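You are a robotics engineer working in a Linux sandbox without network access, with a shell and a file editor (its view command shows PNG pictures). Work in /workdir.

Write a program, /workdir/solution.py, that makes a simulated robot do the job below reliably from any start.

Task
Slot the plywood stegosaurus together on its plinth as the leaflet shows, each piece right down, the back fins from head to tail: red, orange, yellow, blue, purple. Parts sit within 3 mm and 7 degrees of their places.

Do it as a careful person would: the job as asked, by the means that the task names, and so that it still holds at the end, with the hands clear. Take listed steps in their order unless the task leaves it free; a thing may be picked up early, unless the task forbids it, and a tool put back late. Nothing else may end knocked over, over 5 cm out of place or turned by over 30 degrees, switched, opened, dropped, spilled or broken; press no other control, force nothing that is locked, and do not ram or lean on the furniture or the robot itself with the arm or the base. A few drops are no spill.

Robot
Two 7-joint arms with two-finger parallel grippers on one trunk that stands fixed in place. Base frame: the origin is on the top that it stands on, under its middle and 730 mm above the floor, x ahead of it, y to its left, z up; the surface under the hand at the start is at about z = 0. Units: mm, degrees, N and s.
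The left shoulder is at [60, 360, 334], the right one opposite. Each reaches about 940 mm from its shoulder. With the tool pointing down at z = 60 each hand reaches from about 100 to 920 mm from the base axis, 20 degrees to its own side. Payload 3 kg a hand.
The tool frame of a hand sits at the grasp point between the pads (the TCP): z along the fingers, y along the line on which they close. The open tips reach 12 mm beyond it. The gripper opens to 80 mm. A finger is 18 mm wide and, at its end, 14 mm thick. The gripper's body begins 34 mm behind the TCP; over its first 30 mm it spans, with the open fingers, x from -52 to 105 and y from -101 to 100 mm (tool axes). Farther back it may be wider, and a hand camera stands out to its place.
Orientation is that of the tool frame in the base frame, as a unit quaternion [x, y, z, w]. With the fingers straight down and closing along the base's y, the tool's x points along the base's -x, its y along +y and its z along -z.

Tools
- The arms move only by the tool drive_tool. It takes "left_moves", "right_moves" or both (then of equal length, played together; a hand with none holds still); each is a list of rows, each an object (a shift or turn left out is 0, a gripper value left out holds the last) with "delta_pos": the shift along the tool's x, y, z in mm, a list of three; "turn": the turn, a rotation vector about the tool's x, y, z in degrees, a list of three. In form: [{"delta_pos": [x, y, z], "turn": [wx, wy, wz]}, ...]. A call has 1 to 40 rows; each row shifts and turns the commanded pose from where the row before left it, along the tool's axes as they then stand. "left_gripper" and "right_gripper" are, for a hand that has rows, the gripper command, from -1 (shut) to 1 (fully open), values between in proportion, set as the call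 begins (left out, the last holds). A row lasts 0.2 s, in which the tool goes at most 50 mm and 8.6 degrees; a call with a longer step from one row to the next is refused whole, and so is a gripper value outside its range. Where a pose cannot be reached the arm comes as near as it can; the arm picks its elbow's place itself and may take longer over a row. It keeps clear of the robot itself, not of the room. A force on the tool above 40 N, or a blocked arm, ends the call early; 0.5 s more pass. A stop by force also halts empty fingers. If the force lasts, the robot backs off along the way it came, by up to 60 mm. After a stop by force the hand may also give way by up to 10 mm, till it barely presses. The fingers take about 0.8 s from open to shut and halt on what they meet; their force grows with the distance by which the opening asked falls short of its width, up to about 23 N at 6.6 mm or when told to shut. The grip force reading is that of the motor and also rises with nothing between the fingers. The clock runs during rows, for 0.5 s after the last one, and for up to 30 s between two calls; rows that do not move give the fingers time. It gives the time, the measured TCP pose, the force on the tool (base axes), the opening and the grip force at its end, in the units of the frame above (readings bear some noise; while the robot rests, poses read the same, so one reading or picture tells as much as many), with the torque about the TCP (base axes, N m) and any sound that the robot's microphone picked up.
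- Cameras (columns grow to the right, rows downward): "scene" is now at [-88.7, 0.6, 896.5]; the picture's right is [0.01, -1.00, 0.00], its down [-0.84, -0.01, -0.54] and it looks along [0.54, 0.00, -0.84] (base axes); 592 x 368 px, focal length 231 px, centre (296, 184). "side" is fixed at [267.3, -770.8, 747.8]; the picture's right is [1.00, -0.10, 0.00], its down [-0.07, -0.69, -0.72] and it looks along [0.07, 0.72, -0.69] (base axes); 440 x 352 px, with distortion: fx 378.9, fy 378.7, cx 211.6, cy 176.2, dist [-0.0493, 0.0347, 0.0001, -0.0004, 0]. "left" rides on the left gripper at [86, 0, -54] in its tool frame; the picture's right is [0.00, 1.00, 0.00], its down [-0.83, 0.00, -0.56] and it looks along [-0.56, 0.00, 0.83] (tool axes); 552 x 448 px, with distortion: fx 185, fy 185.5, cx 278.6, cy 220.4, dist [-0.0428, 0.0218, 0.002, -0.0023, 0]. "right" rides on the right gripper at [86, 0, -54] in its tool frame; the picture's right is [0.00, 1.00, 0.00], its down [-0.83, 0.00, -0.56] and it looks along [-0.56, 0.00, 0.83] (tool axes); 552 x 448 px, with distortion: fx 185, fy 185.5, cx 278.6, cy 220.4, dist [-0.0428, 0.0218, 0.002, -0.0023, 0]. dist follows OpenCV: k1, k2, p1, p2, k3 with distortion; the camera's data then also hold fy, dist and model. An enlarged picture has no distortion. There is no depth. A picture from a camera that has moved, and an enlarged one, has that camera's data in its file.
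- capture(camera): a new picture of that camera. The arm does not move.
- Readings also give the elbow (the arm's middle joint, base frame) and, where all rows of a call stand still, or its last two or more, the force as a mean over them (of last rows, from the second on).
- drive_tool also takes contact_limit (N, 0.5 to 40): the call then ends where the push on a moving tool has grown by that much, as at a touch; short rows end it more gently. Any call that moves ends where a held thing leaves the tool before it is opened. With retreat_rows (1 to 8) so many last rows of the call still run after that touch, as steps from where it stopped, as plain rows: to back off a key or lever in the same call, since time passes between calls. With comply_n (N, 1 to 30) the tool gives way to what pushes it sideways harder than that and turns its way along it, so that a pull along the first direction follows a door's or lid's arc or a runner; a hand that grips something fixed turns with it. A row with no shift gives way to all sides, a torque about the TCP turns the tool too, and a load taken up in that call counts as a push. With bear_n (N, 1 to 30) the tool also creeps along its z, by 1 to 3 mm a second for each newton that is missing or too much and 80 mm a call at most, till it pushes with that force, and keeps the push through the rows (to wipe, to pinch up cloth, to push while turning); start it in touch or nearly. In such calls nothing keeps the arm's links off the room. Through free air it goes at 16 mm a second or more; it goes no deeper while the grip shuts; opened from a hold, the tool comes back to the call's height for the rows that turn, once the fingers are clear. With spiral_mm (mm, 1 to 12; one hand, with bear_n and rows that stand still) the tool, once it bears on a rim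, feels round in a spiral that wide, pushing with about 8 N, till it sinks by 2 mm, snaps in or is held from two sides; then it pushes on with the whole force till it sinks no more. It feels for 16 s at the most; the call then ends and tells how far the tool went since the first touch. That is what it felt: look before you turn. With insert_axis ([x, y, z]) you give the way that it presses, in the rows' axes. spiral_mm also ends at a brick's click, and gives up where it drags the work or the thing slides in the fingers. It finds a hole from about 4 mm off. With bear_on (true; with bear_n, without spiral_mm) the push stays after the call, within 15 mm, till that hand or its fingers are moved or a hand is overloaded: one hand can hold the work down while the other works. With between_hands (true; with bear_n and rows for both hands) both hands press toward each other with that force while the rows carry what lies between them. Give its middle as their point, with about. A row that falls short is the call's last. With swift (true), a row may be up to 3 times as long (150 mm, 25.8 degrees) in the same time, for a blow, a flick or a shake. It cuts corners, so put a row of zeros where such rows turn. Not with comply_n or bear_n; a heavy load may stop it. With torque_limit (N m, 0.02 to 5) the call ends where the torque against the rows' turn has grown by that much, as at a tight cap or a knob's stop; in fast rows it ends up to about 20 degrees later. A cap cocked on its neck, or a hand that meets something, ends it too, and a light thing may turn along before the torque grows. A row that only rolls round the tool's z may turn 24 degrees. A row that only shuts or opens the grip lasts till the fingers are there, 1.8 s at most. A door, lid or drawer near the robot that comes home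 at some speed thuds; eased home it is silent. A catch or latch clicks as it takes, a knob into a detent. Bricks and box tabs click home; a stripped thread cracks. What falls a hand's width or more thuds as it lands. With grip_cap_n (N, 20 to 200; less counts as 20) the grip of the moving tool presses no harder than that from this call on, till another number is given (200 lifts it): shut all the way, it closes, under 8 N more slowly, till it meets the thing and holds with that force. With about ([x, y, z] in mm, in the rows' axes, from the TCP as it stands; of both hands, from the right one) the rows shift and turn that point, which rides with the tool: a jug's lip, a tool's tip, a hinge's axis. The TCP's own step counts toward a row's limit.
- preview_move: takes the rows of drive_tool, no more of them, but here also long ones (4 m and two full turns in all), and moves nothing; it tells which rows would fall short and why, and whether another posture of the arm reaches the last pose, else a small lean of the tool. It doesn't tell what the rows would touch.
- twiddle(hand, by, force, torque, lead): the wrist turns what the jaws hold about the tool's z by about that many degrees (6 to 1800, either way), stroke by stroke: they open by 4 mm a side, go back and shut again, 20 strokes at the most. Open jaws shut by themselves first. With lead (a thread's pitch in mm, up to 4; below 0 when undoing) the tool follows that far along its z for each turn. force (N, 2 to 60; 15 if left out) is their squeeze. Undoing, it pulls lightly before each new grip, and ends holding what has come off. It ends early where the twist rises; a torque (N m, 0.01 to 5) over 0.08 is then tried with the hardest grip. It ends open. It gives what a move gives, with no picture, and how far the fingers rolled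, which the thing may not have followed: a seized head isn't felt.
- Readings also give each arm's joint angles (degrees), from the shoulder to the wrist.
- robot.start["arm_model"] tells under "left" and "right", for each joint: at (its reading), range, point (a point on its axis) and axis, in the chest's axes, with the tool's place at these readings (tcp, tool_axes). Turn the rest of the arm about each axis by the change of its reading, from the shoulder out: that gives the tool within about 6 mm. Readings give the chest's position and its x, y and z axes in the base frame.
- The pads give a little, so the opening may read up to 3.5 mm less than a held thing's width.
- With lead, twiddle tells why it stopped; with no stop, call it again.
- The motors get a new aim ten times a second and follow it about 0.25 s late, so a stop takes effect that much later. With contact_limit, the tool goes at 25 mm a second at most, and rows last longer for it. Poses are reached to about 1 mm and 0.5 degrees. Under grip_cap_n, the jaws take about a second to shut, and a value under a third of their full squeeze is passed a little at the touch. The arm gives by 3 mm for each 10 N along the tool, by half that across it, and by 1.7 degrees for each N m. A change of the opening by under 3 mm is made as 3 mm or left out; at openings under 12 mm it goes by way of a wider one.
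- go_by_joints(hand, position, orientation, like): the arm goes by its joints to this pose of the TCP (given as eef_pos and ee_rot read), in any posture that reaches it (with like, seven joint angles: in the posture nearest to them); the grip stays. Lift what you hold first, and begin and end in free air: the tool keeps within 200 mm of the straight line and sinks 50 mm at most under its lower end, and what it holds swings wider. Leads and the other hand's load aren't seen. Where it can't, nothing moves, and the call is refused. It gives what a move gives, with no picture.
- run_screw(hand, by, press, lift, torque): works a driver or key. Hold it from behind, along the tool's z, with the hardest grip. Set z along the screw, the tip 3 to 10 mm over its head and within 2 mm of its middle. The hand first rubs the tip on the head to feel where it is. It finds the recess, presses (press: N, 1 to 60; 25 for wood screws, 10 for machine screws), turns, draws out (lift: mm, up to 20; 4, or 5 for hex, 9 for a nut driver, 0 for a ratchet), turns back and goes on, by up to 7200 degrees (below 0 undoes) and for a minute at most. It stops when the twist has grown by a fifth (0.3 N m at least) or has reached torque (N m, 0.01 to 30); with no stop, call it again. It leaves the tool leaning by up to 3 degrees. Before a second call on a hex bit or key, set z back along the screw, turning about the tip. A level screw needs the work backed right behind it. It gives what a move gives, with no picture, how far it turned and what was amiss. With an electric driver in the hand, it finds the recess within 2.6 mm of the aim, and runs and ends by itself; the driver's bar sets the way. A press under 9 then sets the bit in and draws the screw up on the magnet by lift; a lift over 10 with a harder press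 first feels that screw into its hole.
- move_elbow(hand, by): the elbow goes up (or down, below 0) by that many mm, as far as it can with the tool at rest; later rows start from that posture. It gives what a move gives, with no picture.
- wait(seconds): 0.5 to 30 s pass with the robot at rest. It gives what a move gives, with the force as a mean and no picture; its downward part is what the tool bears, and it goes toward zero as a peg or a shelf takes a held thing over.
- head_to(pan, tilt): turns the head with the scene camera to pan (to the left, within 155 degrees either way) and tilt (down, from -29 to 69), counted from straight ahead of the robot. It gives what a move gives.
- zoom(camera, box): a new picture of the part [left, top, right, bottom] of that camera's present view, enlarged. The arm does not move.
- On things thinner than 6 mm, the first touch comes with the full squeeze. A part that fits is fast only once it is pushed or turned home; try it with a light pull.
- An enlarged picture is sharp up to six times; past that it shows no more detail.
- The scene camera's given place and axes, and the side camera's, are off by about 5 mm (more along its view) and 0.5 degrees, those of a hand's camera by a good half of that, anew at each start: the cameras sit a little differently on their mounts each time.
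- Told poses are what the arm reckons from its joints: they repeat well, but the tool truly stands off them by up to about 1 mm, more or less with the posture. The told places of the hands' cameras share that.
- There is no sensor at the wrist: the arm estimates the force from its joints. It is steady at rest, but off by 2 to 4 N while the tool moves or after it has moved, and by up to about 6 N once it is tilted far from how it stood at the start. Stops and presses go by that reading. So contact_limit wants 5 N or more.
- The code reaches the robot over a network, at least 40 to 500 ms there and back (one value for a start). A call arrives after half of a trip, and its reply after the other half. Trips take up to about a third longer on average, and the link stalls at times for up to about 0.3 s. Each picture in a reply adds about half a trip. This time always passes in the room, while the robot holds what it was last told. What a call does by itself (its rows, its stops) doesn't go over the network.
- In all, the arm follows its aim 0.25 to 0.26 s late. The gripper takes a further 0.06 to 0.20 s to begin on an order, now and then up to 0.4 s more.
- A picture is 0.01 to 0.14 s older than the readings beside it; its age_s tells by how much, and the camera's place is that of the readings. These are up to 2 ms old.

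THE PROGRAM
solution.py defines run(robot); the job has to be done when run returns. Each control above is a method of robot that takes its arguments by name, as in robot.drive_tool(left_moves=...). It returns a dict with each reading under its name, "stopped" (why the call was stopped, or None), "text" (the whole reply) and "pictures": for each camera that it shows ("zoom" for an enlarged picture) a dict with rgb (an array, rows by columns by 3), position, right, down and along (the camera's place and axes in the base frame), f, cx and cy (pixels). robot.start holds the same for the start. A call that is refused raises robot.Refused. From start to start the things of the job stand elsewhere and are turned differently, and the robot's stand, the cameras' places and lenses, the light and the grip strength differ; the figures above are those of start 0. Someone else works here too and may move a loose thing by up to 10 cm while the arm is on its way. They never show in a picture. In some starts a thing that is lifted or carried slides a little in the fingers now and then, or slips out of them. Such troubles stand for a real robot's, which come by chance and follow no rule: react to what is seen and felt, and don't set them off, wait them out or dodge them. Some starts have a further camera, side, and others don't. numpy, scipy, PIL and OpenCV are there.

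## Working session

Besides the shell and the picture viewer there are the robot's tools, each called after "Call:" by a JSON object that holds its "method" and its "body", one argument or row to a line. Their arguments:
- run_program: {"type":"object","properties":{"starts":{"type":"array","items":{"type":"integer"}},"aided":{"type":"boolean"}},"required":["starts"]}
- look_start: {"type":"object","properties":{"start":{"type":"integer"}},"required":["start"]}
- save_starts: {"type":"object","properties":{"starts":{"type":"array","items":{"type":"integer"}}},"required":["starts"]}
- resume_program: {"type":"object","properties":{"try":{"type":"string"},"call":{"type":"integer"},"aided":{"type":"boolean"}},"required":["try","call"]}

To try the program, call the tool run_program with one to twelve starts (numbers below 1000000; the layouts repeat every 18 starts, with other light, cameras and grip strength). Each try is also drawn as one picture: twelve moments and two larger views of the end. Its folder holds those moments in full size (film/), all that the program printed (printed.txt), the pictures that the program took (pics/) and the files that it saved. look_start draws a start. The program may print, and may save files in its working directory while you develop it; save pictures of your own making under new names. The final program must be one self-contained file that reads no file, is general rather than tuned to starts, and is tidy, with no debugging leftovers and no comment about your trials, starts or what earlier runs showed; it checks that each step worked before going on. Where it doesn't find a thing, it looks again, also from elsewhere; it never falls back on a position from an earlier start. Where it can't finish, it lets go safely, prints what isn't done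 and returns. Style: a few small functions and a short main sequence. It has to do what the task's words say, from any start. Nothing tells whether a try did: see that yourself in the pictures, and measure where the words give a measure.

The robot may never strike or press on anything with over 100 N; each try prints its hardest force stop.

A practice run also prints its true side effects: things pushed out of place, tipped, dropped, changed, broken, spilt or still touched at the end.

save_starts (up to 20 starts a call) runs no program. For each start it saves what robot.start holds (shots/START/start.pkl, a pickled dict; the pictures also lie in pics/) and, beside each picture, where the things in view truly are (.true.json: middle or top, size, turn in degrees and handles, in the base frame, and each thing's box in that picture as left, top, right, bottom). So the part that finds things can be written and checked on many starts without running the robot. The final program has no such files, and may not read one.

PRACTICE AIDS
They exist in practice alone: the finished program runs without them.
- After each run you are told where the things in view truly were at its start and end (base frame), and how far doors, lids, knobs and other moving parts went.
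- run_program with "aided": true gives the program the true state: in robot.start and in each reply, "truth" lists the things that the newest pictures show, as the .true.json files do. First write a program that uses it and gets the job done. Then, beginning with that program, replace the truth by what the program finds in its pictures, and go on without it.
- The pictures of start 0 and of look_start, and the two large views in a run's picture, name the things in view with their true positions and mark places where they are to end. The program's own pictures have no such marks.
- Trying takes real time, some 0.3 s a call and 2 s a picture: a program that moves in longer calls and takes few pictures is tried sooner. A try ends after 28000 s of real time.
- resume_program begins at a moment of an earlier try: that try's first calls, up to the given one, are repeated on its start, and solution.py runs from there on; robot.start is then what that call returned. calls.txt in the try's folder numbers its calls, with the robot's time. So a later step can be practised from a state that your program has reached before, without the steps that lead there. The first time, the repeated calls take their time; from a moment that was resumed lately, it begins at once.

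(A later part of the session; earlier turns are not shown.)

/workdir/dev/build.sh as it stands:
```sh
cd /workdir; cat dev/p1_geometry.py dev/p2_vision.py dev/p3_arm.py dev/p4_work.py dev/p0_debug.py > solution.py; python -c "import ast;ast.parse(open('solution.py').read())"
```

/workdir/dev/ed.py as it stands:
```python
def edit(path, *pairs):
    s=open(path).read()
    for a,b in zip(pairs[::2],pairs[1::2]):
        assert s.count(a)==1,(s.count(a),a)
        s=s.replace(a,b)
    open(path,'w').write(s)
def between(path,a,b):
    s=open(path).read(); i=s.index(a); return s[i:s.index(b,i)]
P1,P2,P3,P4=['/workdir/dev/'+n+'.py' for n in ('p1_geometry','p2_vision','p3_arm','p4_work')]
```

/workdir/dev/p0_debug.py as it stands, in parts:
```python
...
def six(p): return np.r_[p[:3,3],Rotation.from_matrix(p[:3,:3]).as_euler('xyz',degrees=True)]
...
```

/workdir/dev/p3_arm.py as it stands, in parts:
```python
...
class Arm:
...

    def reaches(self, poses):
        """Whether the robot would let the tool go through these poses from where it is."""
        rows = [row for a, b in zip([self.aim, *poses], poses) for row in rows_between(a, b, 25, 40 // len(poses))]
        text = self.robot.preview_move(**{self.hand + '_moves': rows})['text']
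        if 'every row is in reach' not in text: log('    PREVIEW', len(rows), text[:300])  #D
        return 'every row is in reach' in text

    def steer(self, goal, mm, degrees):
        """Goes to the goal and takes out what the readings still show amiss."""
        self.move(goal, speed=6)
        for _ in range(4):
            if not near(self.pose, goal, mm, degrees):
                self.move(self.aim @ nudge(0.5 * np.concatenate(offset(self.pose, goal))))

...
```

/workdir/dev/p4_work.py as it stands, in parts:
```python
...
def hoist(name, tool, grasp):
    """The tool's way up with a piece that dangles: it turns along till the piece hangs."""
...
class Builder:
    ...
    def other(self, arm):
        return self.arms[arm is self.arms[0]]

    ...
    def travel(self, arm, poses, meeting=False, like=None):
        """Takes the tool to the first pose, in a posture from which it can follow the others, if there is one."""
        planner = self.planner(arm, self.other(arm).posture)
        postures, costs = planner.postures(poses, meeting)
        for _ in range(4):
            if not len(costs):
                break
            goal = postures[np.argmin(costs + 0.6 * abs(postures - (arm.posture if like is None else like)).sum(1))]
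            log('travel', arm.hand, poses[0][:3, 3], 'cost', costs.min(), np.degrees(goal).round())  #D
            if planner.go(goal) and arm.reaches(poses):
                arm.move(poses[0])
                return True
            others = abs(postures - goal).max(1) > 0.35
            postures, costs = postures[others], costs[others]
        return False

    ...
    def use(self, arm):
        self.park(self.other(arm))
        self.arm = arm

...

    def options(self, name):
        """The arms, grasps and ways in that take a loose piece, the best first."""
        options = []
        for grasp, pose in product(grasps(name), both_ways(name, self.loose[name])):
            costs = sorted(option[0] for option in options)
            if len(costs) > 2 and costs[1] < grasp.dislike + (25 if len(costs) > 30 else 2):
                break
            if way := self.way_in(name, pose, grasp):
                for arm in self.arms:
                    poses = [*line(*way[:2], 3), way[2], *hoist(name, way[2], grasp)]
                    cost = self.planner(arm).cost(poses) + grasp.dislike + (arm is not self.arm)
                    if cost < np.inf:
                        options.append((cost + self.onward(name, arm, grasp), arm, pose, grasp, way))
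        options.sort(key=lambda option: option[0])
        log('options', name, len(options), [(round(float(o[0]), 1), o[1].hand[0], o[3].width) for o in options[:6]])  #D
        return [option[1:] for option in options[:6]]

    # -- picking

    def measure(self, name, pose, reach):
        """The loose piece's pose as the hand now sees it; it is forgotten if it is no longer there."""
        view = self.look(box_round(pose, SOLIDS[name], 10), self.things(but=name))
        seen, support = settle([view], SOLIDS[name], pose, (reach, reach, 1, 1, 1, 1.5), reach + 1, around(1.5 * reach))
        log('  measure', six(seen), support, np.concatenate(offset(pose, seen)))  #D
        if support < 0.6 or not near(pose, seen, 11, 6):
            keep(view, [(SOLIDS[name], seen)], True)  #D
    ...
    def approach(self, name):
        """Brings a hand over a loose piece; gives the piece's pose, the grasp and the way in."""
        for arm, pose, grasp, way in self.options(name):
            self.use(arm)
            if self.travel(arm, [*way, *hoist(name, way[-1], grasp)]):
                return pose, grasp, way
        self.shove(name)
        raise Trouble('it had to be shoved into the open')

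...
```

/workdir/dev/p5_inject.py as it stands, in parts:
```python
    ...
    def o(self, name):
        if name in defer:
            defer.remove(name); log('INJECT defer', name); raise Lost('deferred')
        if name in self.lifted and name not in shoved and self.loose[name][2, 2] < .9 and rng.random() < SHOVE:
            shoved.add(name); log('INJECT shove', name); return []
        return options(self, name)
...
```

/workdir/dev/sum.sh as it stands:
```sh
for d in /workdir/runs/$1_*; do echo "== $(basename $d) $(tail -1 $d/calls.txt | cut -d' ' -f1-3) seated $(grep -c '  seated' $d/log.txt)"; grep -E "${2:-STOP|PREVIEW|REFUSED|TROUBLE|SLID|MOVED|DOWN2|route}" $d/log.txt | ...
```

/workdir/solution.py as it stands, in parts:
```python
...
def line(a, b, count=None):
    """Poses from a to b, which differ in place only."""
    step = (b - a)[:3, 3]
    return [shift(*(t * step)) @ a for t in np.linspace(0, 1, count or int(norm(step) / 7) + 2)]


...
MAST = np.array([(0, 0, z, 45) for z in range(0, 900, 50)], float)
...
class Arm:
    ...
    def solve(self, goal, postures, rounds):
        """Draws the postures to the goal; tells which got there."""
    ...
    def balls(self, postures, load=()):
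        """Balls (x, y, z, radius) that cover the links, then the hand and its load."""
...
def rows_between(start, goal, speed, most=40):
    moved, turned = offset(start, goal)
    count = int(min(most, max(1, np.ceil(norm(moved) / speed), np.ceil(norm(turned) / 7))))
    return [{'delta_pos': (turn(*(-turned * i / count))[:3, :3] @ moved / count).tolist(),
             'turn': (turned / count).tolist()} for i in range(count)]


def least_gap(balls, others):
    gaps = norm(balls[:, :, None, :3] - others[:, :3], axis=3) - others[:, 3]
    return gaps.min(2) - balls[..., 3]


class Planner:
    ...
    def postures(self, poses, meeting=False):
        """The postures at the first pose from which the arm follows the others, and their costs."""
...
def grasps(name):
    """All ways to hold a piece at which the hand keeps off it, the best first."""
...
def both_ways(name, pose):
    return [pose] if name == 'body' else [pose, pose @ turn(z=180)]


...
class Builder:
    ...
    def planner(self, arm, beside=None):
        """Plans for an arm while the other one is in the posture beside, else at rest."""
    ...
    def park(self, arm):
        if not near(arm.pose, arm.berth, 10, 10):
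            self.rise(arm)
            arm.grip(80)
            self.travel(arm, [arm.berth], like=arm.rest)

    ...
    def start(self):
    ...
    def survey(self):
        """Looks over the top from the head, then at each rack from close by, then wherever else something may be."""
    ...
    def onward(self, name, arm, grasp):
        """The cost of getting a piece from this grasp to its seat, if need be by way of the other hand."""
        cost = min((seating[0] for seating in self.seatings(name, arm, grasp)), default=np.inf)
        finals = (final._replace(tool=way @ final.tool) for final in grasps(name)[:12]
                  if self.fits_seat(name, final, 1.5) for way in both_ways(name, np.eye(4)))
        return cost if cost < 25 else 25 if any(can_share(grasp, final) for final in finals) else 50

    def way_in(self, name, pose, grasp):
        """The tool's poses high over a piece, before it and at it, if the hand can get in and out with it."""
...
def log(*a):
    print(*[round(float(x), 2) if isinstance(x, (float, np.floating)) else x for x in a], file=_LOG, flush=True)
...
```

```bash
cd /workdir && sh dev/sum.sh 037 'INJECT|STOP|TROUBLE|AMISS|SWUNG|TUMBLE|options .* 0 |SHOVE|SET|meet' 170
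```

```text
== 037_start219 426 691.7 s seated 0
    PREVIEW 7 left hand would fall short: row 6, 7 (row 6: the arm would meet the robot's body; short by 20.0 mm and 0.0 degrees; no clear posture reaches the last pose f
    PREVIEW 7 left hand would fall short: row 6, 7 (row 6: the arm would meet the robot's body; short by 20.0 mm and 0.0 degrees; no clear posture reaches the last pose f
    PREVIEW 7 left hand would fall short: row 6, 7 (row 6: the arm would meet the robot's body; short by 20.0 mm and 0.0 degrees; no clear posture reaches the last pose f
    PREVIEW 7 left hand would fall short: row 6, 7 (row 6: the arm would meet the robot's body; short by 20.0 mm and 0.0 degrees; no clear posture reaches the last pose f
    PREVIEW 7 left hand would fall short: row 6, 7 (row 6: the arm would meet the robot's body; short by 20.0 mm and 0.0 degrees; no clear posture reaches the last pose f
    PREVIEW 7 left hand would fall short: row 6, 7 (row 6: the arm would meet the robot's body; short by 20.0 mm and 0.0 degrees; no clear posture reaches the last pose f
    PREVIEW 7 left hand would fall short: row 6, 7 (row 6: the arm would meet the robot's body; short by 20.0 mm and 0.0 degrees; no clear posture reaches the last pose f
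    PREVIEW 7 left hand would fall short: row 6, 7 (row 6: the arm would meet the robot's body; short by 20.0 mm and 0.0 degrees; no clear posture reaches the last pose f
    PREVIEW 4 left hand would fall short: row 2, 3, 4 (row 2: the arm would meet the robot's body; short by 8.0 mm and 3.0 degrees; another posture of the arm reaches the
    PREVIEW 7 left hand would fall short: row 3 (row 3: the arm would meet the robot's body; short by 5.0 mm and 6.0 degrees; another posture of the arm reaches the last 
    PREVIEW 6 left hand would fall short: row 3, 4, 5, 6 (row 3: the arm would meet the robot's body; short by 6.0 mm and 6.0 degrees; another posture of the arm reaches 
    PREVIEW 6 left hand would fall short: row 2, 3, 4, 5, 6 (row 2: the arm would meet the robot's body; short by 5.0 mm and 3.0 degrees; another posture of the arm reach
    PREVIEW 4 left hand would fall short: row 2, 3, 4 (row 2: the arm would meet the robot's body; short by 8.0 mm and 7.0 degrees; another posture of the arm reaches the
    PREVIEW 5 left hand would fall short: row 3, 4, 5 (row 3: the arm would meet the robot's body; short by 5.0 mm and 6.0 degrees; another posture of the arm reaches the
    PREVIEW 6 left hand would fall short: row 3, 4, 5, 6 (row 3: the arm would meet the robot's body; short by 7.0 mm and 7.0 degrees; another posture of the arm reaches 
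    PREVIEW 6 left hand would fall short: row 2, 3, 4, 5, 6 (row 2: the arm would meet the robot's body; short by 4.0 mm and 3.0 degrees; another posture of the arm reach
    PREVIEW 5 left hand would fall short: row 2, 3, 4, 5 (row 2: the arm would meet the robot's body; short by 5.0 mm and 2.0 degrees; another posture of the arm reaches 
    PREVIEW 5 left hand would fall short: row 3, 4, 5 (row 3: the arm would meet the robot's body; short by 5.0 mm and 6.0 degrees; another posture of the arm reaches the
    PREVIEW 7 right hand would fall short: row 6, 7 (row 6: the arm would meet the robot's body; short by 15.0 mm and 0.0 degrees; no clear posture reaches the last pose 
    PREVIEW 7 right hand would fall short: row 6, 7 (row 6: the arm would meet the robot's body; short by 17.0 mm and 0.0 degrees; no clear posture reaches the last pose 
    PREVIEW 7 right hand would fall short: row 6, 7 (row 6: the arm would meet the robot's body; short by 17.0 mm and 0.0 degrees; no clear posture reaches the last pose 
    PREVIEW 7 right hand would fall short: row 6, 7 (row 6: the arm would meet the robot's body; short by 17.0 mm and 0.0 degrees; no clear posture reaches the last pose 
SHOVE front legs left [ 191.    188.87   52.94 -180.    -52.   -165.  ] [-36.71   9.84]
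TROUBLE front legs it had to be shoved into the open [165.3 197.  162.7] 0.0
    PREVIEW 9 left hand would fall short: row 9 (row 9: the arm would meet the robot's body; short by 16.0 mm and 0.0 degrees; no clear posture reaches the last pose from
    PREVIEW 9 left hand would fall short: row 9 (row 9: the arm would meet the robot's body; short by 16.0 mm and 0.0 degrees; no clear posture reaches the last pose from
    PREVIEW 9 left hand would fall short: row 9 (row 9: the arm would meet the robot's body; short by 16.0 mm and 0.0 degrees; no clear posture reaches the last pose from
    PREVIEW 9 left hand would fall short: row 9 (row 9: the arm would meet the robot's body; short by 16.0 mm and 0.0 degrees; no clear posture reaches the last pose from
    PREVIEW 8 left hand would fall short: row 6, 7, 8 (row 6: the arm would meet the robot's body; short by 20.0 mm and 0.0 degrees; no clear posture reaches the last pos
    PREVIEW 8 left hand would fall short: row 6, 7, 8 (row 6: the arm would meet the robot's body; short by 18.0 mm and 0.0 degrees; no clear posture reaches the last pos
    PREVIEW 8 left hand would fall short: row 6, 7, 8 (row 6: the arm would meet the robot's body; short by 18.0 mm and 0.0 degrees; no clear posture reaches the last pos
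    PREVIEW 8 left hand would fall short: row 6, 7, 8 (row 6: the arm would meet the robot's body; short by 20.0 mm and 0.0 degrees; no clear posture reaches the last pos
    PREVIEW 8 left hand would fall short: row 6, 7, 8 (row 6: the arm would meet the robot's body; short by 20.0 mm and 0.0 degrees; no clear posture reaches the last pos
    PREVIEW 9 left hand would fall short: row 7, 8, 9 (row 7: the arm would meet the robot's body; short by 9.0 mm and 0.0 degrees; no clear posture reaches the last pose
    PREVIEW 9 left hand would fall short: row 8, 9 (row 8: the arm would meet the robot's body; short by 20.0 mm and 0.0 degrees; no clear posture reaches the last pose f
    PREVIEW 9 left hand would fall short: row 8, 9 (row 8: the arm would meet the robot's body; short by 20.0 mm and 0.0 degrees; no clear posture reaches the last pose f
    PREVIEW 9 left hand would fall short: row 8, 9 (row 8: the arm would meet the robot's body; short by 20.0 mm and 0.0 degrees; no clear posture reaches the last pose f
    PREVIEW 9 left hand would fall short: row 7, 8, 9 (row 7: the arm would meet the robot's body; short by 6.0 mm and 0.0 degrees; no clear posture reaches the last pose
    PREVIEW 9 left hand would fall short: row 7, 8, 9 (row 7: the arm would meet the robot's body; short by 6.0 mm and 0.0 degrees; no clear posture reaches the last pose
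    PREVIEW 9 left hand would fall short: row 7, 8, 9 (row 7: the arm would meet the robot's body; short by 15.0 mm and 0.0 degrees; no clear posture reaches the last pos
    PREVIEW 9 left hand would fall short: row 7, 8, 9 (row 7: the arm would meet the robot's body; short by 6.0 mm and 0.0 degrees; no clear posture reaches the last pose
    PREVIEW 9 left hand would fall short: row 7, 8, 9 (row 7: the arm would meet the robot's body; short by 8.0 mm and 0.0 degrees; no clear posture reaches the last pose
    PREVIEW 9 left hand would fall short: row 7, 8, 9 (row 7: the arm would meet the robot's body; short by 20.0 mm and 0.0 degrees; no clear posture reaches the last pos
    PREVIEW 9 left hand would fall short: row 7, 8, 9 (row 7: the arm would meet the robot's body; short by 8.0 mm and 0.0 degrees; no clear posture reaches the last pose
    PREVIEW 9 left hand would fall short: row 7, 8, 9 (row 7: the arm would meet the robot's body; short by 7.0 mm and 0.0 degrees; no clear posture reaches the last pose
SHOVE front legs left [ 73.43 168.14  52.94 180.   -52.    15.  ] [26.87 26.87]
    PREVIEW 8 left hand would fall short: row 7, 8 (row 7: the arm would meet the robot's body; short by 11.0 mm and 0.0 degrees; no clear posture reaches the last pose f
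SHOVE front legs left [ 55.73 192.36  52.94 180.   -52.    30.  ] [38.  0.]
    PREVIEW 8 left hand would fall short: row 5, 6, 7, 8 (row 5: the arm would meet the robot's body; short by 14.0 mm and 0.0 degrees; another posture of the arm reaches
    PREVIEW 8 left hand would fall short: row 5, 6, 7, 8 (row 5: the arm would meet the robot's body; short by 14.0 mm and 0.0 degrees; another posture of the arm reaches
    PREVIEW 8 left hand would fall short: row 5, 6, 7, 8 (row 5: the arm would meet the robot's body; short by 14.0 mm and 0.0 degrees; another posture of the arm reaches
SHOVE front legs left [ 166.23  245.7    52.94 -180.    -52.   -165.  ] [ -9.84 -36.71]
    PREVIEW 8 left hand would fall short: row 2, 3, 4, 5, 6 (row 2: the arm would meet the robot's body; short by 16.0 mm and 0.0 degrees; another posture of the arm reac
    PREVIEW 8 left hand would fall short: row 2, 3, 4, 5, 6 (row 2: the arm would meet the robot's body; short by 16.0 mm and 0.0 degrees; another posture of the arm reac
    PREVIEW 8 left hand would fall short: row 2, 3, 4, 5, 6 (row 2: the arm would meet the robot's body; short by 16.0 mm and 0.0 degrees; another posture of the arm reac
SHOVE front legs right [ 166.23  245.7    52.94 -180.    -52.   -165.  ] [ -9.84 -36.71]
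    PREVIEW 8 right hand would fall short: row 2, 3, 4, 5, 6 (row 2: the arm would meet the robot's body; short by 14.0 mm and 0.0 degrees; another posture of the arm rea
    PREVIEW 8 right hand would fall short: row 2, 3, 4, 5, 6 (row 2: the arm would meet the robot's body; short by 14.0 mm and 0.0 degrees; another posture of the arm rea
    PREVIEW 8 right hand would fall short: row 2, 3, 4, 5, 6 (row 2: the arm would meet the robot's body; short by 15.0 mm and 0.0 degrees; another posture of the arm rea
    PREVIEW 8 right hand would fall short: row 2, 3, 4, 5, 6 (row 2: the arm would meet the robot's body; short by 15.0 mm and 0.0 degrees; another posture of the arm rea
SHOVE front legs left [ 146.74  250.7    52.94  180.    -52.   -165.  ] [  9.84 -36.71]
    PREVIEW 9 left hand would fall short: row 9 (row 9: the arm would meet the robot's body; short by 12.0 mm and 2.0 degrees; no clear posture reaches the last pose from
    PREVIEW 8 left hand would fall short: row 7, 8 (row 7: the arm would meet the robot's body; short by 8.0 mm and 3.0 degrees; no clear posture reaches the last pose fr
SHOVE front legs left [ 169.97  197.22   52.94 -180.    -52.   -150.  ] [-19.    32.91]
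    PREVIEW 8 left hand would fall short: row 4, 5, 6, 7, 8 (row 4: the arm would meet the robot's body; short by 18.0 mm and 0.0 degrees; no clear posture reaches the la
    PREVIEW 8 left hand would fall short: row 4, 5, 6, 7, 8 (row 4: the arm would meet the robot's body; short by 19.0 mm and 0.0 degrees; no clear posture reaches the la
    PREVIEW 10 left hand would fall short: row 9, 10 (row 9: the arm would meet the robot's body; short by 10.0 mm and 1.0 degrees; another posture of the arm reaches the
SHOVE front legs left [ 179.85  226.25   52.94  180.    -52.   -150.  ] [-32.91 -19.  ]
    PREVIEW 9 left hand would fall short: row 9 (row 9: the arm would meet the robot's body; short by 21.0 mm and 2.0 degrees; another posture of the arm reaches the last
    PREVIEW 8 left hand would fall short: row 3, 4, 5, 6, 7, 8 (row 3: the arm would meet the robot's body; short by 10.0 mm and 0.0 degrees; no clear posture reaches the
    PREVIEW 5 left hand would fall short: row 4, 5 (row 4: the arm would meet the robot's body; short by 8.0 mm and 1.0 degrees; another posture of the arm reaches the la
    PREVIEW 8 left hand would fall short: row 3, 4, 5, 6, 7, 8 (row 3: the arm would meet the robot's body; short by 8.0 mm and 0.0 degrees; no clear posture reaches the 
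SHOVE front legs left [ 162.17  193.11   52.94 -180.    -52.   -165.  ] [-9.84 36.71]
    PREVIEW 8 left hand would fall short: row 8 (row 8: the arm would meet the robot's body; short by 18.0 mm and 0.0 degrees; no clear posture reaches the last pose from
    PREVIEW 8 left hand would fall short: row 8 (row 8: the arm would meet the robot's body; short by 18.0 mm and 0.0 degrees; no clear posture reaches the last pose from
    PREVIEW 8 left hand would fall short: row 8 (row 8: the arm would meet the robot's body; short by 18.0 mm and 0.0 degrees; no clear posture reaches the last pose from
    PREVIEW 8 left hand would fall short: row 8 (row 8: the arm would meet the robot's body; short by 18.0 mm and 0.0 degrees; no clear posture reaches the last pose from
== 037_start222 1091 1635.8 s seated 14
INJECT hind legs far [319.7  58.3 217. ]
TROUBLE hind legs injected drop [319.7  58.4 217. ] 0.0
INJECT red far [ 560.9 -406.5  110.1]
TROUBLE red injected drop [ 560.6 -406.5  110.1] 0.0
  TUMBLE [ 572.09 -339.74    5.62  -90.13    0.05   82.44] [ 546.52 -336.34    5.56] 0.95
    STOP right stopped in row 4 (right hand): the held thing left the tool; the commanded pose is now the measured one [ 566.8 -338.5   28.6] 9.2 [-0.7  0.7 -0.4] 634.7 N
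TROUBLE red it slipped out of the fingers [ 566.3 -337.9  207. ] 0.0
  TUMBLE [ 572.93 -338.89    5.65  -89.9     0.19   83.54] [ 547.3  -335.98    5.7 ] 0.95
  meet [324.2    2.57 293.96 -16.07  29.53  35.22] [ 20.    0.   40.6 180.  -45.  180. ] 9
INJECT yellow far [ 611.9 -538.8  110.1]
TROUBLE yellow injected drop [ 611.8 -538.8  110.2] 0.0
  TUMBLE [ 641.51 -600.61    5.98   90.19   -0.22  -16.79] [ 631.73 -633.01    5.87] 0.94
  meet [ 307.9   -18.63  335.22 -140.6    65.92  -74.6 ] [-20.   0.  44. 180. -30.  -0.] 9
  SWUNG [ 0.84 -0.68 -5.07 -1.34  1.99  1.13] 0.68
    STOP right stopped in row 4 (right hand): the held thing left the tool; the commanded pose is now the measured one [ 250.7 -396.5  119.1] 0.0 [-1.9  0.   1. ] 1171.4 
TROUBLE blue it slipped out of the fingers [ 250.9 -397.2  279.4] 0.0
  TUMBLE [ 264.17 -401.34   30.17   -0.45  -65.04  -17.21] [ 236.56 -392.53   43.66] 1.0
  meet [389.1    6.95 328.56 -74.76 -14.67 -71.9 ] [-20.   0.  44. 180. -30.  -0.] 9
INJECT purple far [ 630.3 -346.5  109.8]
TROUBLE purple injected drop [ 629.8 -346.7  109.7] 0.0
  TUMBLE [ 658.93 -446.06    5.9    90.28    0.02  -66.11] [ 633.63 -457.27    5.76] 0.97
  meet [322.82   4.39 301.99 -16.97  20.57  62.91] [ 22.   0.  45. 180. -55. 180.] 9
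== 037_start223 829 1242.6 s seated 14
INJECT yellow far [ 543.4 -221.4  110.1]
TROUBLE yellow injected drop [ 543.3 -221.5  110.2] 0.0
  TUMBLE [ 543.44 -202.37   17.95    0.05   62.28 -171.01] [ 513.84 -207.02   33.7 ] 0.89
    STOP right stopped in row 4 (right hand): the held thing left the tool; the commanded pose is now the measured one [ 339.7 -282.3  118.4] 0.0 [-1.  -1.9 -0.5] 725.3 N
TROUBLE blue it slipped out of the fingers [ 338.7 -282.3  276.5] 0.0
  TUMBLE [ 347.75 -284.54   29.17   -0.93  -65.1    -4.43] [ 318.88 -281.78   42.63] 0.99
INJECT blue far [ 315.8 -283.   283.8]
TROUBLE blue injected drop [ 315.8 -283.   283.7] 0.0
  TUMBLE [ 347.15 -225.48    5.63  -90.64   -0.29   27.16] [ 332.56 -197.04    5.27] 0.97
  meet [ 302.14   -6.85  345.07 -134.45   69.11  -93.33] [-20.   0.  44. 180. -30.  -0.] 9
INJECT purple far [ 537.3 -290.9  109.3]
TROUBLE purple injected drop [ 537.2 -290.9  109.6] 0.0
  TUMBLE [ 549.04 -275.15   18.62   -0.78  -72.01   -5.3 ] [ 522.87 -272.35   27.16] 1.0
```

```bash
cd /workdir; grep -v '(k' runs/037_start219/log.txt | awk '/options front/{f=1} f' | head -32 | cut -c1-260; echo ======; grep -v '(k' runs/036_start39/log.txt | awk '/options front/{f=1} f' | grep -E 'options|travel|chose|REFUSED|PREVIEW|meet' | head -30 | cut -c1-260
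```

```text
options front legs 31 [(20.7, 'l', 9), (22.6, 'l', 9), (26.3, 'l', 9), (28.3, 'l', 9), (28.8, 'l', 9), (29.9, 'r', 9)]
travel left [141.67 204.8  218.52] cost 17.02 [-26. -50.  56. 168.  48. 111.  -0.]
    PREVIEW 7 left hand would fall short: row 6, 7 (row 6: the arm would meet the robot's body; short by 20.0 mm and 0.0 degrees; no clear posture reaches the last pose from here; it does with the tool turned by [-3.0, 15.0, 0.0] degrees about the base axes)
travel left [141.67 204.8  218.52] cost 17.58 [ -6. -37.  35. 170.  41.  99.  11.]
    PREVIEW 7 left hand would fall short: row 6, 7 (row 6: the arm would meet the robot's body; short by 20.0 mm and 0.0 degrees; no clear posture reaches the last pose from here; it does with the tool turned by [-3.0, 15.0, 0.0] degrees about the base axes)
travel left [141.67 204.8  218.52] cost 17.58 [ 13. -32.  14. 171.  35.  91.  19.]
    PREVIEW 7 left hand would fall short: row 6, 7 (row 6: the arm would meet the robot's body; short by 20.0 mm and 0.0 degrees; no clear posture reaches the last pose from here; it does with the tool turned by [-3.0, 15.0, 0.0] degrees about the base axes)
travel left [141.67 204.8  218.52] cost 17.58 [ 32. -32.  -7. 172.  28.  86.  26.]
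    PREVIEW 7 left hand would fall short: row 6, 7 (row 6: the arm would meet the robot's body; short by 20.0 mm and 0.0 degrees; no clear posture reaches the last pose from here; it does with the tool turned by [-3.0, 15.0, 0.0] degrees about the base axes)
travel left [141.67 204.8  218.52] cost 17.43 [ -23.  -47.   53.  168.   47.  109. -179.]
    PREVIEW 7 left hand would fall short: row 6, 7 (row 6: the arm would meet the robot's body; short by 20.0 mm and 0.0 degrees; no clear posture reaches the last pose from here; it does with the tool turned by [9.0, 2.0, -12.0] degrees about the base axes)
travel left [141.67 204.8  218.52] cost 17.68 [  -4.  -36.   33.  170.   40.   98. -168.]
    PREVIEW 7 left hand would fall short: row 6, 7 (row 6: the arm would meet the robot's body; short by 20.0 mm and 0.0 degrees; no clear posture reaches the last pose from here; it does with the tool turned by [9.0, 2.0, -12.0] degrees about the base axes)
travel left [141.67 204.8  218.52] cost 17.68 [  19.  -32.    7.  171.   33.   90. -159.]
    PREVIEW 7 left hand would fall short: row 6, 7 (row 6: the arm would meet the robot's body; short by 20.0 mm and 0.0 degrees; no clear posture reaches the last pose from here; it does with the tool turned by [9.0, 2.0, -12.0] degrees about the base axes)
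travel left [141.67 204.8  218.52] cost 17.68 [ 157.   47. -127.  168.   47.  109. -178.]
    PREVIEW 7 left hand would fall short: row 6, 7 (row 6: the arm would meet the robot's body; short by 20.0 mm and 0.0 degrees; no clear posture reaches the last pose from here; it does with the tool turned by [9.0, 2.0, -12.0] degrees about the base axes)
travel left [148.5  206.38 217.6 ] cost 22.01 [ 161.   58. -128.  170.   50.  109.    2.]
    REFUSED left [194.72 191.18 247.28] [ 148.23   45.91 -128.    161.66   47.93  110.68 -152.15]
    PREVIEW 4 left hand would fall short: row 2, 3, 4 (row 2: the arm would meet the robot's body; short by 8.0 mm and 3.0 degrees; another posture of the arm reaches the last pose)
travel left [148.5  206.38 217.6 ] cost 22.01 [-18. -57.  51. 171.  49. 107.   3.]
    route 0.75
    REFUSED left [176.28 195.39 207.72] [ 128.69   28.53 -112.91  164.33   51.63  109.03 -149.  ]
    PREVIEW 7 left hand would fall short: row 3 (row 3: the arm would meet the robot's body; short by 5.0 mm and 6.0 degrees; another posture of the arm reaches the last pose)
travel left [148.5  206.38 217.6 ] cost 29.99 [ 86. -98. -85. 172. -42.  95.  97.]
    REFUSED left [176.62 214.42 223.68] [ 138.31   31.69 -121.5   162.61   43.19  109.32 -147.65]
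    PREVIEW 6 left hand would fall short: row 3, 4, 5, 6 (row 3: the arm would meet the robot's body; short by 6.0 mm and 6.0 degrees; another posture of the arm reaches the last pose)
travel left [148.5  206.38 217.6 ] cost 30.0 [-94.  98.  95. 172. -42.  95.  97.]
    route 394.32
travel left [148.5  206.38 217.6 ] cost 10.79 [-31. -42.  59. 165.  46. 111.  -2.]
    REFUSED left [169.22 151.63 243.23] [ 141.37   31.14 -121.15  163.98   58.79  115.16 -150.15]
    PREVIEW 6 left hand would fall short: row 2, 3, 4, 5, 6 (row 2: the arm would meet the robot's body; short by 5.0 mm and 3.0 degrees; another posture of the arm reaches the last pose)
======
options front legs 15 [(3.1, 'r', 9), (4.3, 'r', 9), (4.3, 'l', 9), (4.3, 'r', 9), (5.8, 'r', 9), (7.8, 'l', 9)]
travel left [330. 620. 340.] cost 0.0 [-44. -31.  -0. 148.  -0.  63. -44.]
travel right [155.38 150.7  217.06] cost 0.64 [ 40.  21.  29. 114.  28.  76.  44.]
  chose right [143.71 148.25  11.9    0.14  -0.06  12.68] [ 12.   0.  72. 180. -45. 180.] 9 [ 0.  0. 45.]
travel right [252.25 -49.84 217.44] cost 0.0 [ 38.  -2.   6. 140.  30.  79.  27.]
options hind legs 31 [(22.2, 'l', 9), (24.1, 'l', 9), (28.4, 'l', 9), (28.9, 'l', 9), (29.8, 'r', 9), (29.8, 'r', 9)]
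travel right [ 330. -620.  340.] cost 0.0 [-44. -31.  -0. 148.  -0.  63. -44.]
travel left [140.45 204.97 218.85] cost 17.55 [-25. -50.  56. 168.  48. 112.  -1.]
    PREVIEW 7 left hand would fall short: row 6, 7 (row 6: the arm would meet the robot's body; short by 21.0 mm and 0.0 degrees; no clear posture reaches the last pose from here; it does with the tool turned by [-3.0, 15.0, 0.0] degrees about the base axes)
travel left [140.45 204.97 218.85] cost 17.84 [ -5. -37.  34. 170.  41.  99.  11.]
    PREVIEW 7 left hand would fall short: row 6, 7 (row 6: the arm would meet the robot's body; short by 21.0 mm and 0.0 degrees; no clear posture reaches the last pose from here; it does with the tool turned by [-3.0, 15.0, 0.0] degrees about the base axes)
travel left [140.45 204.97 218.85] cost 17.84 [ 13. -33.  14. 171.  35.  92.  19.]
    PREVIEW 7 left hand would fall short: row 6, 7 (row 6: the arm would meet the robot's body; short by 21.0 mm and 0.0 degrees; no clear posture reaches the last pose from here; it does with the tool turned by [-3.0, 15.0, 0.0] degrees about the base axes)
travel left [140.45 204.97 218.85] cost 17.84 [ 154.   50. -124.  168.   48.  112.   -1.]
    REFUSED left [281.49 585.03 466.96] [ 19.53 -61.82 -93.71 150.26  63.19 104.55 106.77]
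    REFUSED left [206.14 204.74 224.42] [ 120.51   22.38 -116.15  163.53   52.06  110.19   25.77]
    REFUSED left [140.45 204.97 218.85] [ 154.17   50.44 -123.63  167.95   48.35  112.07   -1.23]
    PREVIEW 7 left hand would fall short: row 6, 7 (row 6: the arm would meet the robot's body; short by 23.0 mm and 0.0 degrees; no clear posture reaches the last pose from here; it does with the tool turned by [-3.0, 15.0, 0.0] degrees about the base axes)
travel left [140.45 204.97 218.85] cost 17.93 [ 154.   51. -123.  168.   48.  112. -181.]
    REFUSED left [193.46 191.4  248.09] [ 147.09   45.39 -127.2   161.36   47.88  111.57 -153.13]
    REFUSED left [140.45 204.97 218.85] [ 153.86   50.72 -123.3   167.89   48.47  112.32 -181.46]
    PREVIEW 7 left hand would fall short: row 6, 7 (row 6: the arm would meet the robot's body; short by 21.0 mm and 0.0 degrees; no clear posture reaches the last pose from here; it does with the tool turned by [9.0, 2.0, -12.0] degrees about the base axes)
travel left [140.45 204.97 218.85] cost 17.93 [ -23.  -48.   53.  168.   47.  109. -179.]
    PREVIEW 7 left hand would fall short: row 6, 7 (row 6: the arm would meet the robot's body; short by 21.0 mm and 0.0 degrees; no clear posture reaches the last pose from here; it does with the tool turned by [9.0, 2.0, -12.0] degrees about the base axes)
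travel left [140.45 204.97 218.85] cost 19.12 [  -4.  -36.   32.  170.   40.   98. -168.]
    PREVIEW 7 left hand would fall short: row 6, 7 (row 6: the arm would meet the robot's body; short by 21.0 mm and 0.0 degrees; no clear posture reaches the last pose from here; it does with the tool turned by [9.0, 2.0, -12.0] degrees about the base axes)
travel left [140.45 204.97 218.85] cost 19.12 [  19.  -32.    8.  172.   33.   90. -159.]
    PREVIEW 7 left hand would fall short: row 6, 7 (row 6: the arm would meet the robot's body; short by 21.0 mm and 0.0 degrees; no clear posture reaches the last pose from here; it does with the tool turned by [9.0, 2.0, -12.0] degrees about the base axes)
travel left [147.29 206.51 217.93] cost 11.13 [-31. -43.  59. 166.  46. 111.  -2.]
  chose left [132.54 203.03  12.11  -0.13  -0.67  12.69] [ 16.   0.  72. 180. -60. 180.] 9 [ 0.  0. 45.]
```

```bash
cd /workdir && cat > dev/p6_probe.py <<'EOF'

def run(robot):
    b = Builder(robot); b.start(); b.survey()
    for arm in b.arms: b.park(arm)
    def verdict(arm, pose):
        t0 = time.time()
        text = robot.preview_move(**{arm.hand + '_moves': rows_between(arm.aim, pose, 50, 8)})['text']
        v = 'ok' if 'every row is in reach' in text else 'NO' if 'no clear posture' in text else 'other' if 'another posture of the arm reaches' in text else text[:200]
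        return v
    for name in ('front legs', 'hind legs', 'blue'):
        rows = []
        for grasp, pose in product(grasps(name), both_ways(name, b.loose[name])):
            if len(rows) < 44 and (way := b.way_in(name, pose, grasp)):
                for arm in b.arms:
                    pl = b.planner(arm); ps, cs = pl.postures([*line(*way[:2], 3), way[2]])
                    if len(cs):
                        q, ok = arm.solve(way[2], ps[[cs.argmin()]], 20); balls = arm.balls(q)
                        gaps = [least_gap(balls[:, 5:], x).min() for x in (arm.base, arm.base * (1, -1, 1, 1), MAST)]
                        rows.append((cs.min(), arm.hand, grasp.dislike, b.onward(name, arm, grasp), np.round(gaps), verdict(arm, way[0]), verdict(arm, way[2])))
        log('PROBE', name, b.loose[name][:2, 3])
        for r in sorted(rows, key=lambda r: r[0]):
            if r[0] > 2 or 'NO' in r[5:]: log('  P', *r)
EOF
sh dev/build.sh && cat dev/p6_probe.py >> solution.py && python -c "import solution"; rm -f log.txt
```

```text
(no output)
```

Call:
{"method": "run_program", "body": {
  "starts": [219,30],
  "aided": true
}}

```text
start 219: the program ran to its end; ended at 181 s after 335 calls; force stops 0; side effects: none; picture: runs/038_start219/film.png
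truly, at the start (base frame, mm): leg piece middle [131.0, 203.0, 62.0], turned 12.0 degrees; leg piece middle [144.0, 148.0, 62.0], turned 12.0 degrees; stegosaurus body middle [385.0, -74.0, 57.0], turned -89.0 degrees; red back fin middle [293.0, -371.0, 38.0], turned 6.0 degrees; orange back fin middle [306.0, -503.0, 42.0], turned 6.0 degrees; yellow back fin middle [297.0, -415.0, 46.0], turned 6.0 degrees; blue back fin middle [288.0, -328.0, 44.0], turned 6.0 degrees; purple back fin middle [302.0, -459.0, 40.0], turned 6.0 degrees; fin rack middle [297.0, -415.0, 12.0], turned -84.0 degrees; body rack middle [385.0, -71.0, 12.0], turned 1.0 degrees; stegosaurus leaflet middle [552.0, 217.0, 133.0], turned -92.0 degrees; slate plinth middle [240.0, -100.0, 15.0], turned -90.0 degrees
truly, at the end (base frame, mm): leg piece middle [131.0, 203.0, 62.0], turned 12.0 degrees; leg piece middle [144.0, 148.0, 62.0], turned 12.0 degrees; stegosaurus body middle [385.0, -74.0, 57.0], turned -89.0 degrees; red back fin middle [293.0, -371.0, 38.0], turned 6.0 degrees; orange back fin middle [306.0, -503.0, 42.0], turned 6.0 degrees; yellow back fin middle [297.0, -415.0, 46.0], turned 6.0 degrees; blue back fin middle [288.0, -328.0, 44.0], turned 6.0 degrees; purple back fin middle [302.0, -459.0, 40.0], turned 6.0 degrees; fin rack middle [297.0, -415.0, 12.0], turned -84.0 degrees; letter p type block middle [290.0, -880.0, 12.0], turned -90.0 degrees; letter o type block middle [190.0, -880.0, 12.0], turned -90.0 degrees

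start 30: the program ran to its end; ended at 178 s after 331 calls; force stops 0; side effects: none; picture: runs/038_start30/film.png
truly, at the start (base frame, mm): leg piece middle [211.0, 261.0, 62.0], turned -33.0 degrees; leg piece middle [181.0, 214.0, 62.0], turned -33.0 degrees; stegosaurus body middle [432.0, -30.0, 57.0], turned -99.0 degrees; red back fin middle [233.0, -292.0, 38.0], turned -8.0 degrees; orange back fin middle [214.0, -422.0, 42.0], turned -8.0 degrees; yellow back fin middle [226.0, -335.0, 46.0], turned -8.0 degrees; blue back fin middle [239.0, -248.0, 44.0], turned -8.0 degrees; purple back fin middle [220.0, -379.0, 40.0], turned -8.0 degrees; stegosaurus leaflet middle [595.0, 187.0, 133.0], turned -90.0 degrees; body rack middle [433.0, -27.0, 12.0], turned -9.0 degrees; fin rack middle [226.0, -335.0, 12.0], turned -98.0 degrees; slate plinth middle [290.0, -50.0, 15.0], turned -90.0 degrees
truly, at the end (base frame, mm): leg piece middle [211.0, 261.0, 62.0], turned -33.0 degrees; leg piece middle [181.0, 214.0, 62.0], turned -33.0 degrees; stegosaurus body middle [432.0, -30.0, 57.0], turned -99.0 degrees; red back fin middle [233.0, -292.0, 38.0], turned -8.0 degrees; orange back fin middle [214.0, -422.0, 42.0], turned -8.0 degrees; yellow back fin middle [226.0, -335.0, 46.0], turned -8.0 degrees; blue back fin middle [239.0, -248.0, 44.0], turned -8.0 degrees; purple back fin middle [220.0, -379.0, 40.0], turned -8.0 degrees; letter p type block middle [340.0, -830.0, 12.0], turned -90.0 degrees; letter o type block middle [240.0, -830.0, 12.0], turned -90.0 degrees; star type block middle [140.0, -830.0, 12.0], turned -90.0 degrees; letter d type block middle [340.0, -905.0, 12.0], turned -90.0 degrees; star type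 block middle [240.0, -905.0, 12.0], turned -90.0 degrees; fin rack middle [226.0, -335.0, 12.0], turned -98.0 degrees
```

```bash
cd /workdir && for s in 219 30; do grep -E '^PROBE|^  P ' runs/038_start$s/log.txt | cut -c1-100 | awk '/PROBE/{n=0} n++<26'; done
```

```text
PROBE front legs [133.35 202.84]
  P 4.06 left 5.0 25 [ 45. 428. 200.] ok ok
  P 6.01 left 4.5 50 [ 36. 422. 190.] ok other
  P 7.42 left 4.5 50 [ 33. 420. 186.] ok other
  P 9.9 left 5.0 50 [ 29. 414. 182.] ok other
  P 10.39 right 5.0 25 [355.  45. 200.] ok ok
  P 10.73 left 3.0 14.58 [ 32. 420. 185.] ok other
  P 10.85 left 4.5 50 [ 32. 420. 185.] ok other
  P 12.35 left 3.0 13.46 [ 29. 418. 181.] ok NO
  P 12.71 left 4.5 13.46 [ 29. 418. 181.] ok NO
  P 15.37 right 4.5 50 [357.  36. 173.] ok ok
  P 15.71 left 6.5 50 [ 32. 420. 185.] ok other
  P 17.01 left 3.5 0.21 [ 26. 415. 165.] ok NO
  P 17.42 left 5.0 0.21 [ 26. 415. 176.] ok NO
  P 17.82 right 4.5 50 [351.  33. 186.] ok ok
  P 18.81 right 3.0 14.58 [334.  32. 185.] ok ok
  P 18.81 right 4.5 50 [334.  32. 185.] other other
  P 20.65 right 5.0 50 [339.  30. 182.] ok ok
  P 21.44 right 3.0 13.46 [334.  29. 181.] ok ok
  P 21.44 right 4.5 13.46 [338.  29. 146.] other NO
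  P 21.88 left 4.5 0.0 [ 27. 398. 122.] ok NO
  P 24.59 right 4.5 0.0 [316.  27. 171.] ok NO
  P 24.59 right 6.0 50 [318.  27. 178.] other NO
  P 25.33 right 3.5 0.21 [327.  26. 176.] ok NO
  P 25.33 right 5.0 0.21 [326.  26. 176.] other NO
  P 26.52 right 6.5 50 [360.  32. 185.] ok ok
PROBE hind legs [145.27 147.83]
  P 2.59 right 0.5 0.0 [262.  61. 101.] ok other
  P 2.59 right 2.0 0.0 [263.  61. 102.] other other
  P 2.8 left 1.5 0.0 [ 69. 365. 128.] ok ok
  P 2.92 left 3.0 50 [ 69. 365. 138.] ok other
  P 3.41 right 4.5 0.61 [254.  58.  75.] NO other
  P 4.49 right 3.5 1.83 [250.  55.  74.] NO other
  P 4.49 right 2.0 2.13 [250.  55.  87.] NO other
  P 5.76 left 2.0 0.0 [ 61. 362. 109.] ok other
  P 5.95 left 3.5 50 [ 60. 362. 116.] ok other
  P 7.53 right 0.0 10.07 [237.  50.  62.] NO other
  P 7.53 right 0.0 10.07 [237.  50.  62.] NO other
  P 7.88 right 3.5 7.57 [239.  49.  65.] NO other
  P 9.95 right 0.0 10.07 [235.  50.  54.] NO other
  P 9.95 right 0.0 10.07 [235.  50.  54.] NO other
  P 13.14 right 3.5 7.57 [234.  51.  56.] NO other
  P 13.78 left 4.5 0.0 [ 44. 359. 145.] other other
  P 13.82 left 3.0 0.0 [ 44. 359. 112.] other other
  P 24.76 right 2.0 2.13 [223.  47.  30.] NO other
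  P 40.37 left 4.5 50 [ 47. 315.  21.] other other
  P 42.22 left 0.5 0.0 [ 39. 339.  23.] other other
  P 42.79 left 2.0 0.0 [ 39. 338.  22.] other other
  P 43.29 right 4.5 0.61 [220.  46.  15.] NO other
  P 46.26 left 3.0 13.22 [ 47. 315.  17.] other other
  P 50.74 right 3.5 1.83 [224.  47.  23.] NO other
  P 51.37 left 4.5 12.12 [ 46. 317.  16.] other other
PROBE blue [ 289.87 -328.25]
  P 0.26 left 1.0 0.0 [360.  72. 184.] NO other
  P 0.43 left 3.0 0.0 [359.  70. 181.] NO other
  P 2.08 right 3.0 0.01 [ 77. 554. 329.] other other
  P 2.16 right 2.5 0.08 [ 75. 554. 328.] ok ok
  P 2.34 right 4.0 0.04 [ 76. 554. 328.] other other
  P 3.59 left 4.0 0.0 [362.  57. 186.] NO ok
  P 5.81 left 4.5 0.0 [360.  52. 175.] NO other
  P 6.7 left 2.5 0.0 [360.  50. 174.] NO other
  P 9.75 left 2.0 0.0 [387. 150. 281.] ok ok
  P 10.07 left 4.0 0.0 [363.  46. 206.] ok ok
  P 13.42 right 2.5 1.84 [ 43. 544. 303.] other other
  P 13.67 right 4.0 2.27 [ 45. 544. 303.] ok ok
  P 14.8 right 4.5 1.97 [ 41. 544. 302.] other other
  P 24.44 left 2.5 0.0 [356.  26. 137.] NO other
  P 26.62 left 4.5 0.0 [359.  24. 179.] NO NO
  P 30.15 left 2.5 0.0 [359.  21. 161.] NO other
  P 32.28 left 1.5 0.0 [354.  20. 128.] NO NO
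  P 38.53 left 4.0 0.0 [357.  15. 150.] NO NO
  P 41.28 left 3.0 0.0 [356.  12. 148.] NO NO
PROBE front legs [179.04 212.84]
  P 2.62 left 3.0 0.0 [ 57. 396. 143.] ok other
  P 3.54 right 3.0 0.0 [270.  57. 105.] NO ok
  P 5.12 left 2.0 0.0 [ 60. 398. 140.] other other
  P 7.31 right 0.0 0.0 [284.  50.  93.] NO NO
  P 7.31 right 0.0 0.0 [283.  50.  84.] NO NO
  P 7.67 right 5.0 0.0 [287.  51.  89.] NO NO
  P 8.41 right 0.5 0.0 [264.  47. 103.] NO other
  P 8.59 right 3.5 0.0 [280.  47.  86.] NO other
  P 8.9 left 0.5 0.0 [ 47. 398. 140.] ok other
  P 15.75 right 4.5 0.0 [267.  35.  73.] NO other
  P 23.27 right 2.0 0.0 [270.  27.  53.] NO other
  P 45.69 right 0.0 0.0 [278.  11.  31.] NO NO
  P 45.69 right 0.0 0.0 [278.  11.  31.] NO NO
  P 46.06 right 3.5 0.0 [279.  16.  30.] NO NO
  P 48.77 right 5.0 0.0 [276.   6.  36.] NO NO
PROBE hind legs [209.25 260.29]
  P 2.18 left 4.5 50 [ 74. 450. 196.] other other
  P 2.42 right 2.0 0.0 [296.  61. 186.] ok ok
  P 2.62 right 3.5 0.0 [309.  59. 156.] ok other
  P 4.53 left 3.0 0.0 [ 46. 450. 196.] ok ok
  P 6.42 left 2.0 0.0 [ 56. 452. 194.] other other
  P 8.84 right 3.0 0.0 [299.  46. 137.] NO ok
  P 11.67 right 5.0 0.0 [318.  42. 130.] NO NO
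  P 12.04 left 0.5 0.0 [ 35. 452. 194.] ok other
  P 13.85 right 0.0 0.0 [319.  39. 148.] NO other
  P 13.85 right 0.0 0.0 [318.  39. 141.] NO other
  P 16.23 right 3.5 0.0 [317.  35. 153.] NO other
  P 16.65 right 0.5 0.0 [299.  35. 126.] NO ok
  P 27.67 right 4.5 0.0 [299.  22. 118.] NO ok
  P 38.72 right 2.0 0.0 [302.  13. 102.] NO NO
  P 55.87 right 2.0 0.0 [325.   2. 112.] NO NO
PROBE blue [ 238.98 -247.06]
  P 3.27 left 3.5 1.61 [383. 138. 302.] ok ok
  P 5.56 left 1.0 0.0 [311.  51. 134.] other other
  P 5.68 left 2.5 0.0 [310.  52. 114.] NO other
  P 6.5 left 3.0 0.0 [306.  50. 110.] other other
  P 6.97 left 2.5 0.0 [306.  49. 109.] ok other
  P 9.51 right 2.5 0.0 [ 47. 463. 214.] other other
  P 12.34 right 1.5 0.0 [ 48. 477. 239.] ok other
  P 12.48 right 3.0 0.0 [ 44. 477. 265.] ok other
  P 13.46 right 2.5 0.0 [ 46. 476. 238.] ok other
  P 21.09 right 3.0 0.0 [ 37. 443. 189.] other NO
  P 22.75 right 2.5 0.0 [ 41. 444. 193.] other other
  P 24.02 right 1.5 0.0 [ 34. 444. 188.] other NO
  P 28.54 left 2.5 0.0 [299.  32.  70.] NO NO
  P 32.82 left 1.5 0.0 [309.  32. 121.] NO NO
  P 32.82 left 3.0 0.0 [299.  32.  71.] NO NO
  P 36.21 right 1.5 0.0 [ 12. 370.  89.] other NO
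  P 37.97 right 0.0 0.0 [ 12. 367.  84.] other NO
  P 56.03 left 3.0 0.0 [291.   8.  36.] NO NO
  P 56.83 left 3.5 1.61 [284.   5.  25.] NO NO
  P 58.26 right 1.5 0.0 [  9. 348.  19.] NO NO
  P 59.03 right 3.0 0.0 [  8. 349.  29.] NO NO
  P 59.37 right 2.0 0.0 [  8. 348.  30.] NO NO
```

```bash
cd /workdir && python - <<'EOF'
exec(open('dev/ed.py').read())
edit(P3,
between(P3,"    def reaches(self, poses):","    def steer("),
'''    def preview(self, poses):
        rows = [row for a, b in zip([self.aim, *poses], poses) for row in rows_between(a, b, 25, 40 // len(poses))]
        return self.robot.preview_move(**{self.hand + '_moves': rows})['text']

    def reaches(self, poses):
        """Whether the robot would let the tool go through these poses from where it is."""
        if 'every row is in reach' not in (text := self.preview(poses)): log('    PREVIEW', text[:300])  #D
        return 'every row is in reach' in text  #D
        return 'every row is in reach' in self.preview(poses)

    def barred(self, pose):
        """Whether the robot lets the tool have that pose in no posture at all."""
        if 'no clear posture' in self.preview([pose]): log('    BARRED', self.hand, six(pose))  #D
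        else: return False  #D
        return 'no clear posture' in self.preview([pose])

''')
edit(P4,
"""        planner = self.planner(arm, self.other(arm).posture)
        postures, costs = planner.postures(poses, meeting)
""",
"""        if any(arm.barred(pose) for pose in (poses[0], poses[-1])[:len(poses)]):
            return False
        planner = self.planner(arm, self.other(arm).posture)
        postures, costs = planner.postures(poses, meeting)
""",
between(P4,"    def options(self, name):","    # -- picking"),
'''    def options(self, name):
        """Yields the arms, grasps and ways in that take a loose piece, the best first."""
        found = []
        for grasp, pose in product(grasps(name), both_ways(name, self.loose[name])):
            while len(found) > 2 and found[1][0] < grasp.dislike + (25 if len(found) > 30 else 2):
                log('option', name, len(found), [(round(float(o[0]), 1), o[1].hand[0], o[3].width) for o in found[:4]])  #D
                yield found.pop(0)[1:]
            if way := self.way_in(name, pose, grasp):
                for arm in self.arms:
                    poses = [*line(*way[:2], 3), way[2], *hoist(name, way[2], grasp)]
                    cost = self.planner(arm).cost(poses) + grasp.dislike + (arm is not self.arm)
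                    if cost < np.inf:
                        found.append((cost + self.onward(name, arm, grasp), arm, pose, grasp, way))
                found.sort(key=lambda option: option[0])
        log('options', name, len(found), [(round(float(o[0]), 1), o[1].hand[0], o[3].width) for o in found[:6]])  #D
        yield from (option[1:] for option in found)

''',
"""        for arm, pose, grasp, way in self.options(name):
            self.use(arm)
            if self.travel(arm, [*way, *hoist(name, way[-1], grasp)]):
                return pose, grasp, way
""",
"""        for arm, pose, grasp, way in islice(self.options(name), 30):
            self.use(arm)
            if self.travel(arm, [*way, *hoist(name, way[-1], grasp)]):
                return pose, grasp, way
            self.park(arm)
""")
EOF
grep -n "def travel" -A22 dev/p4_work.py; grep -n "def park" -A8 dev/p4_work.py
```

```text
215:    def travel(self, arm, poses, meeting=False, like=None):
216-        """Takes the tool to the first pose, in a posture from which it can follow the others, if there is one."""
217-        if any(arm.barred(pose) for pose in (poses[0], poses[-1])[:len(poses)]):
218-            return False
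219-        planner = self.planner(arm, self.other(arm).posture)
220-        postures, costs = planner.postures(poses, meeting)
221-        for _ in range(4):
222-            if not len(costs):
223-                break
224-            goal = postures[np.argmin(costs + 0.6 * abs(postures - (arm.posture if like is None else like)).sum(1))]
225-            log('travel', arm.hand, poses[0][:3, 3], 'cost', costs.min(), np.degrees(goal).round())  #D
226-            if planner.go(goal) and arm.reaches(poses):
227-                arm.move(poses[0])
228-                return True
229-            others = abs(postures - goal).max(1) > 0.35
230-            postures, costs = postures[others], costs[others]
231-        return False
232-
233-    def rise(self, arm):
234-        goal = self.above(arm.aim, self.held, self.grasp if arm is self.arm else None)
235-        if not near(arm.aim, goal, 1, 1) and not arm.slide(goal, speed=20):
236-            arm.slide(goal, speed=5, contact_limit=10)
237-
238:    def park(self, arm):
239-        if not near(arm.pose, arm.berth, 10, 10):
240-            self.rise(arm)
241-            arm.grip(80)
242-            self.travel(arm, [arm.berth], like=arm.rest)
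243-
244-    def use(self, arm):
245-        self.park(self.other(arm))
246-        self.arm = arm
```

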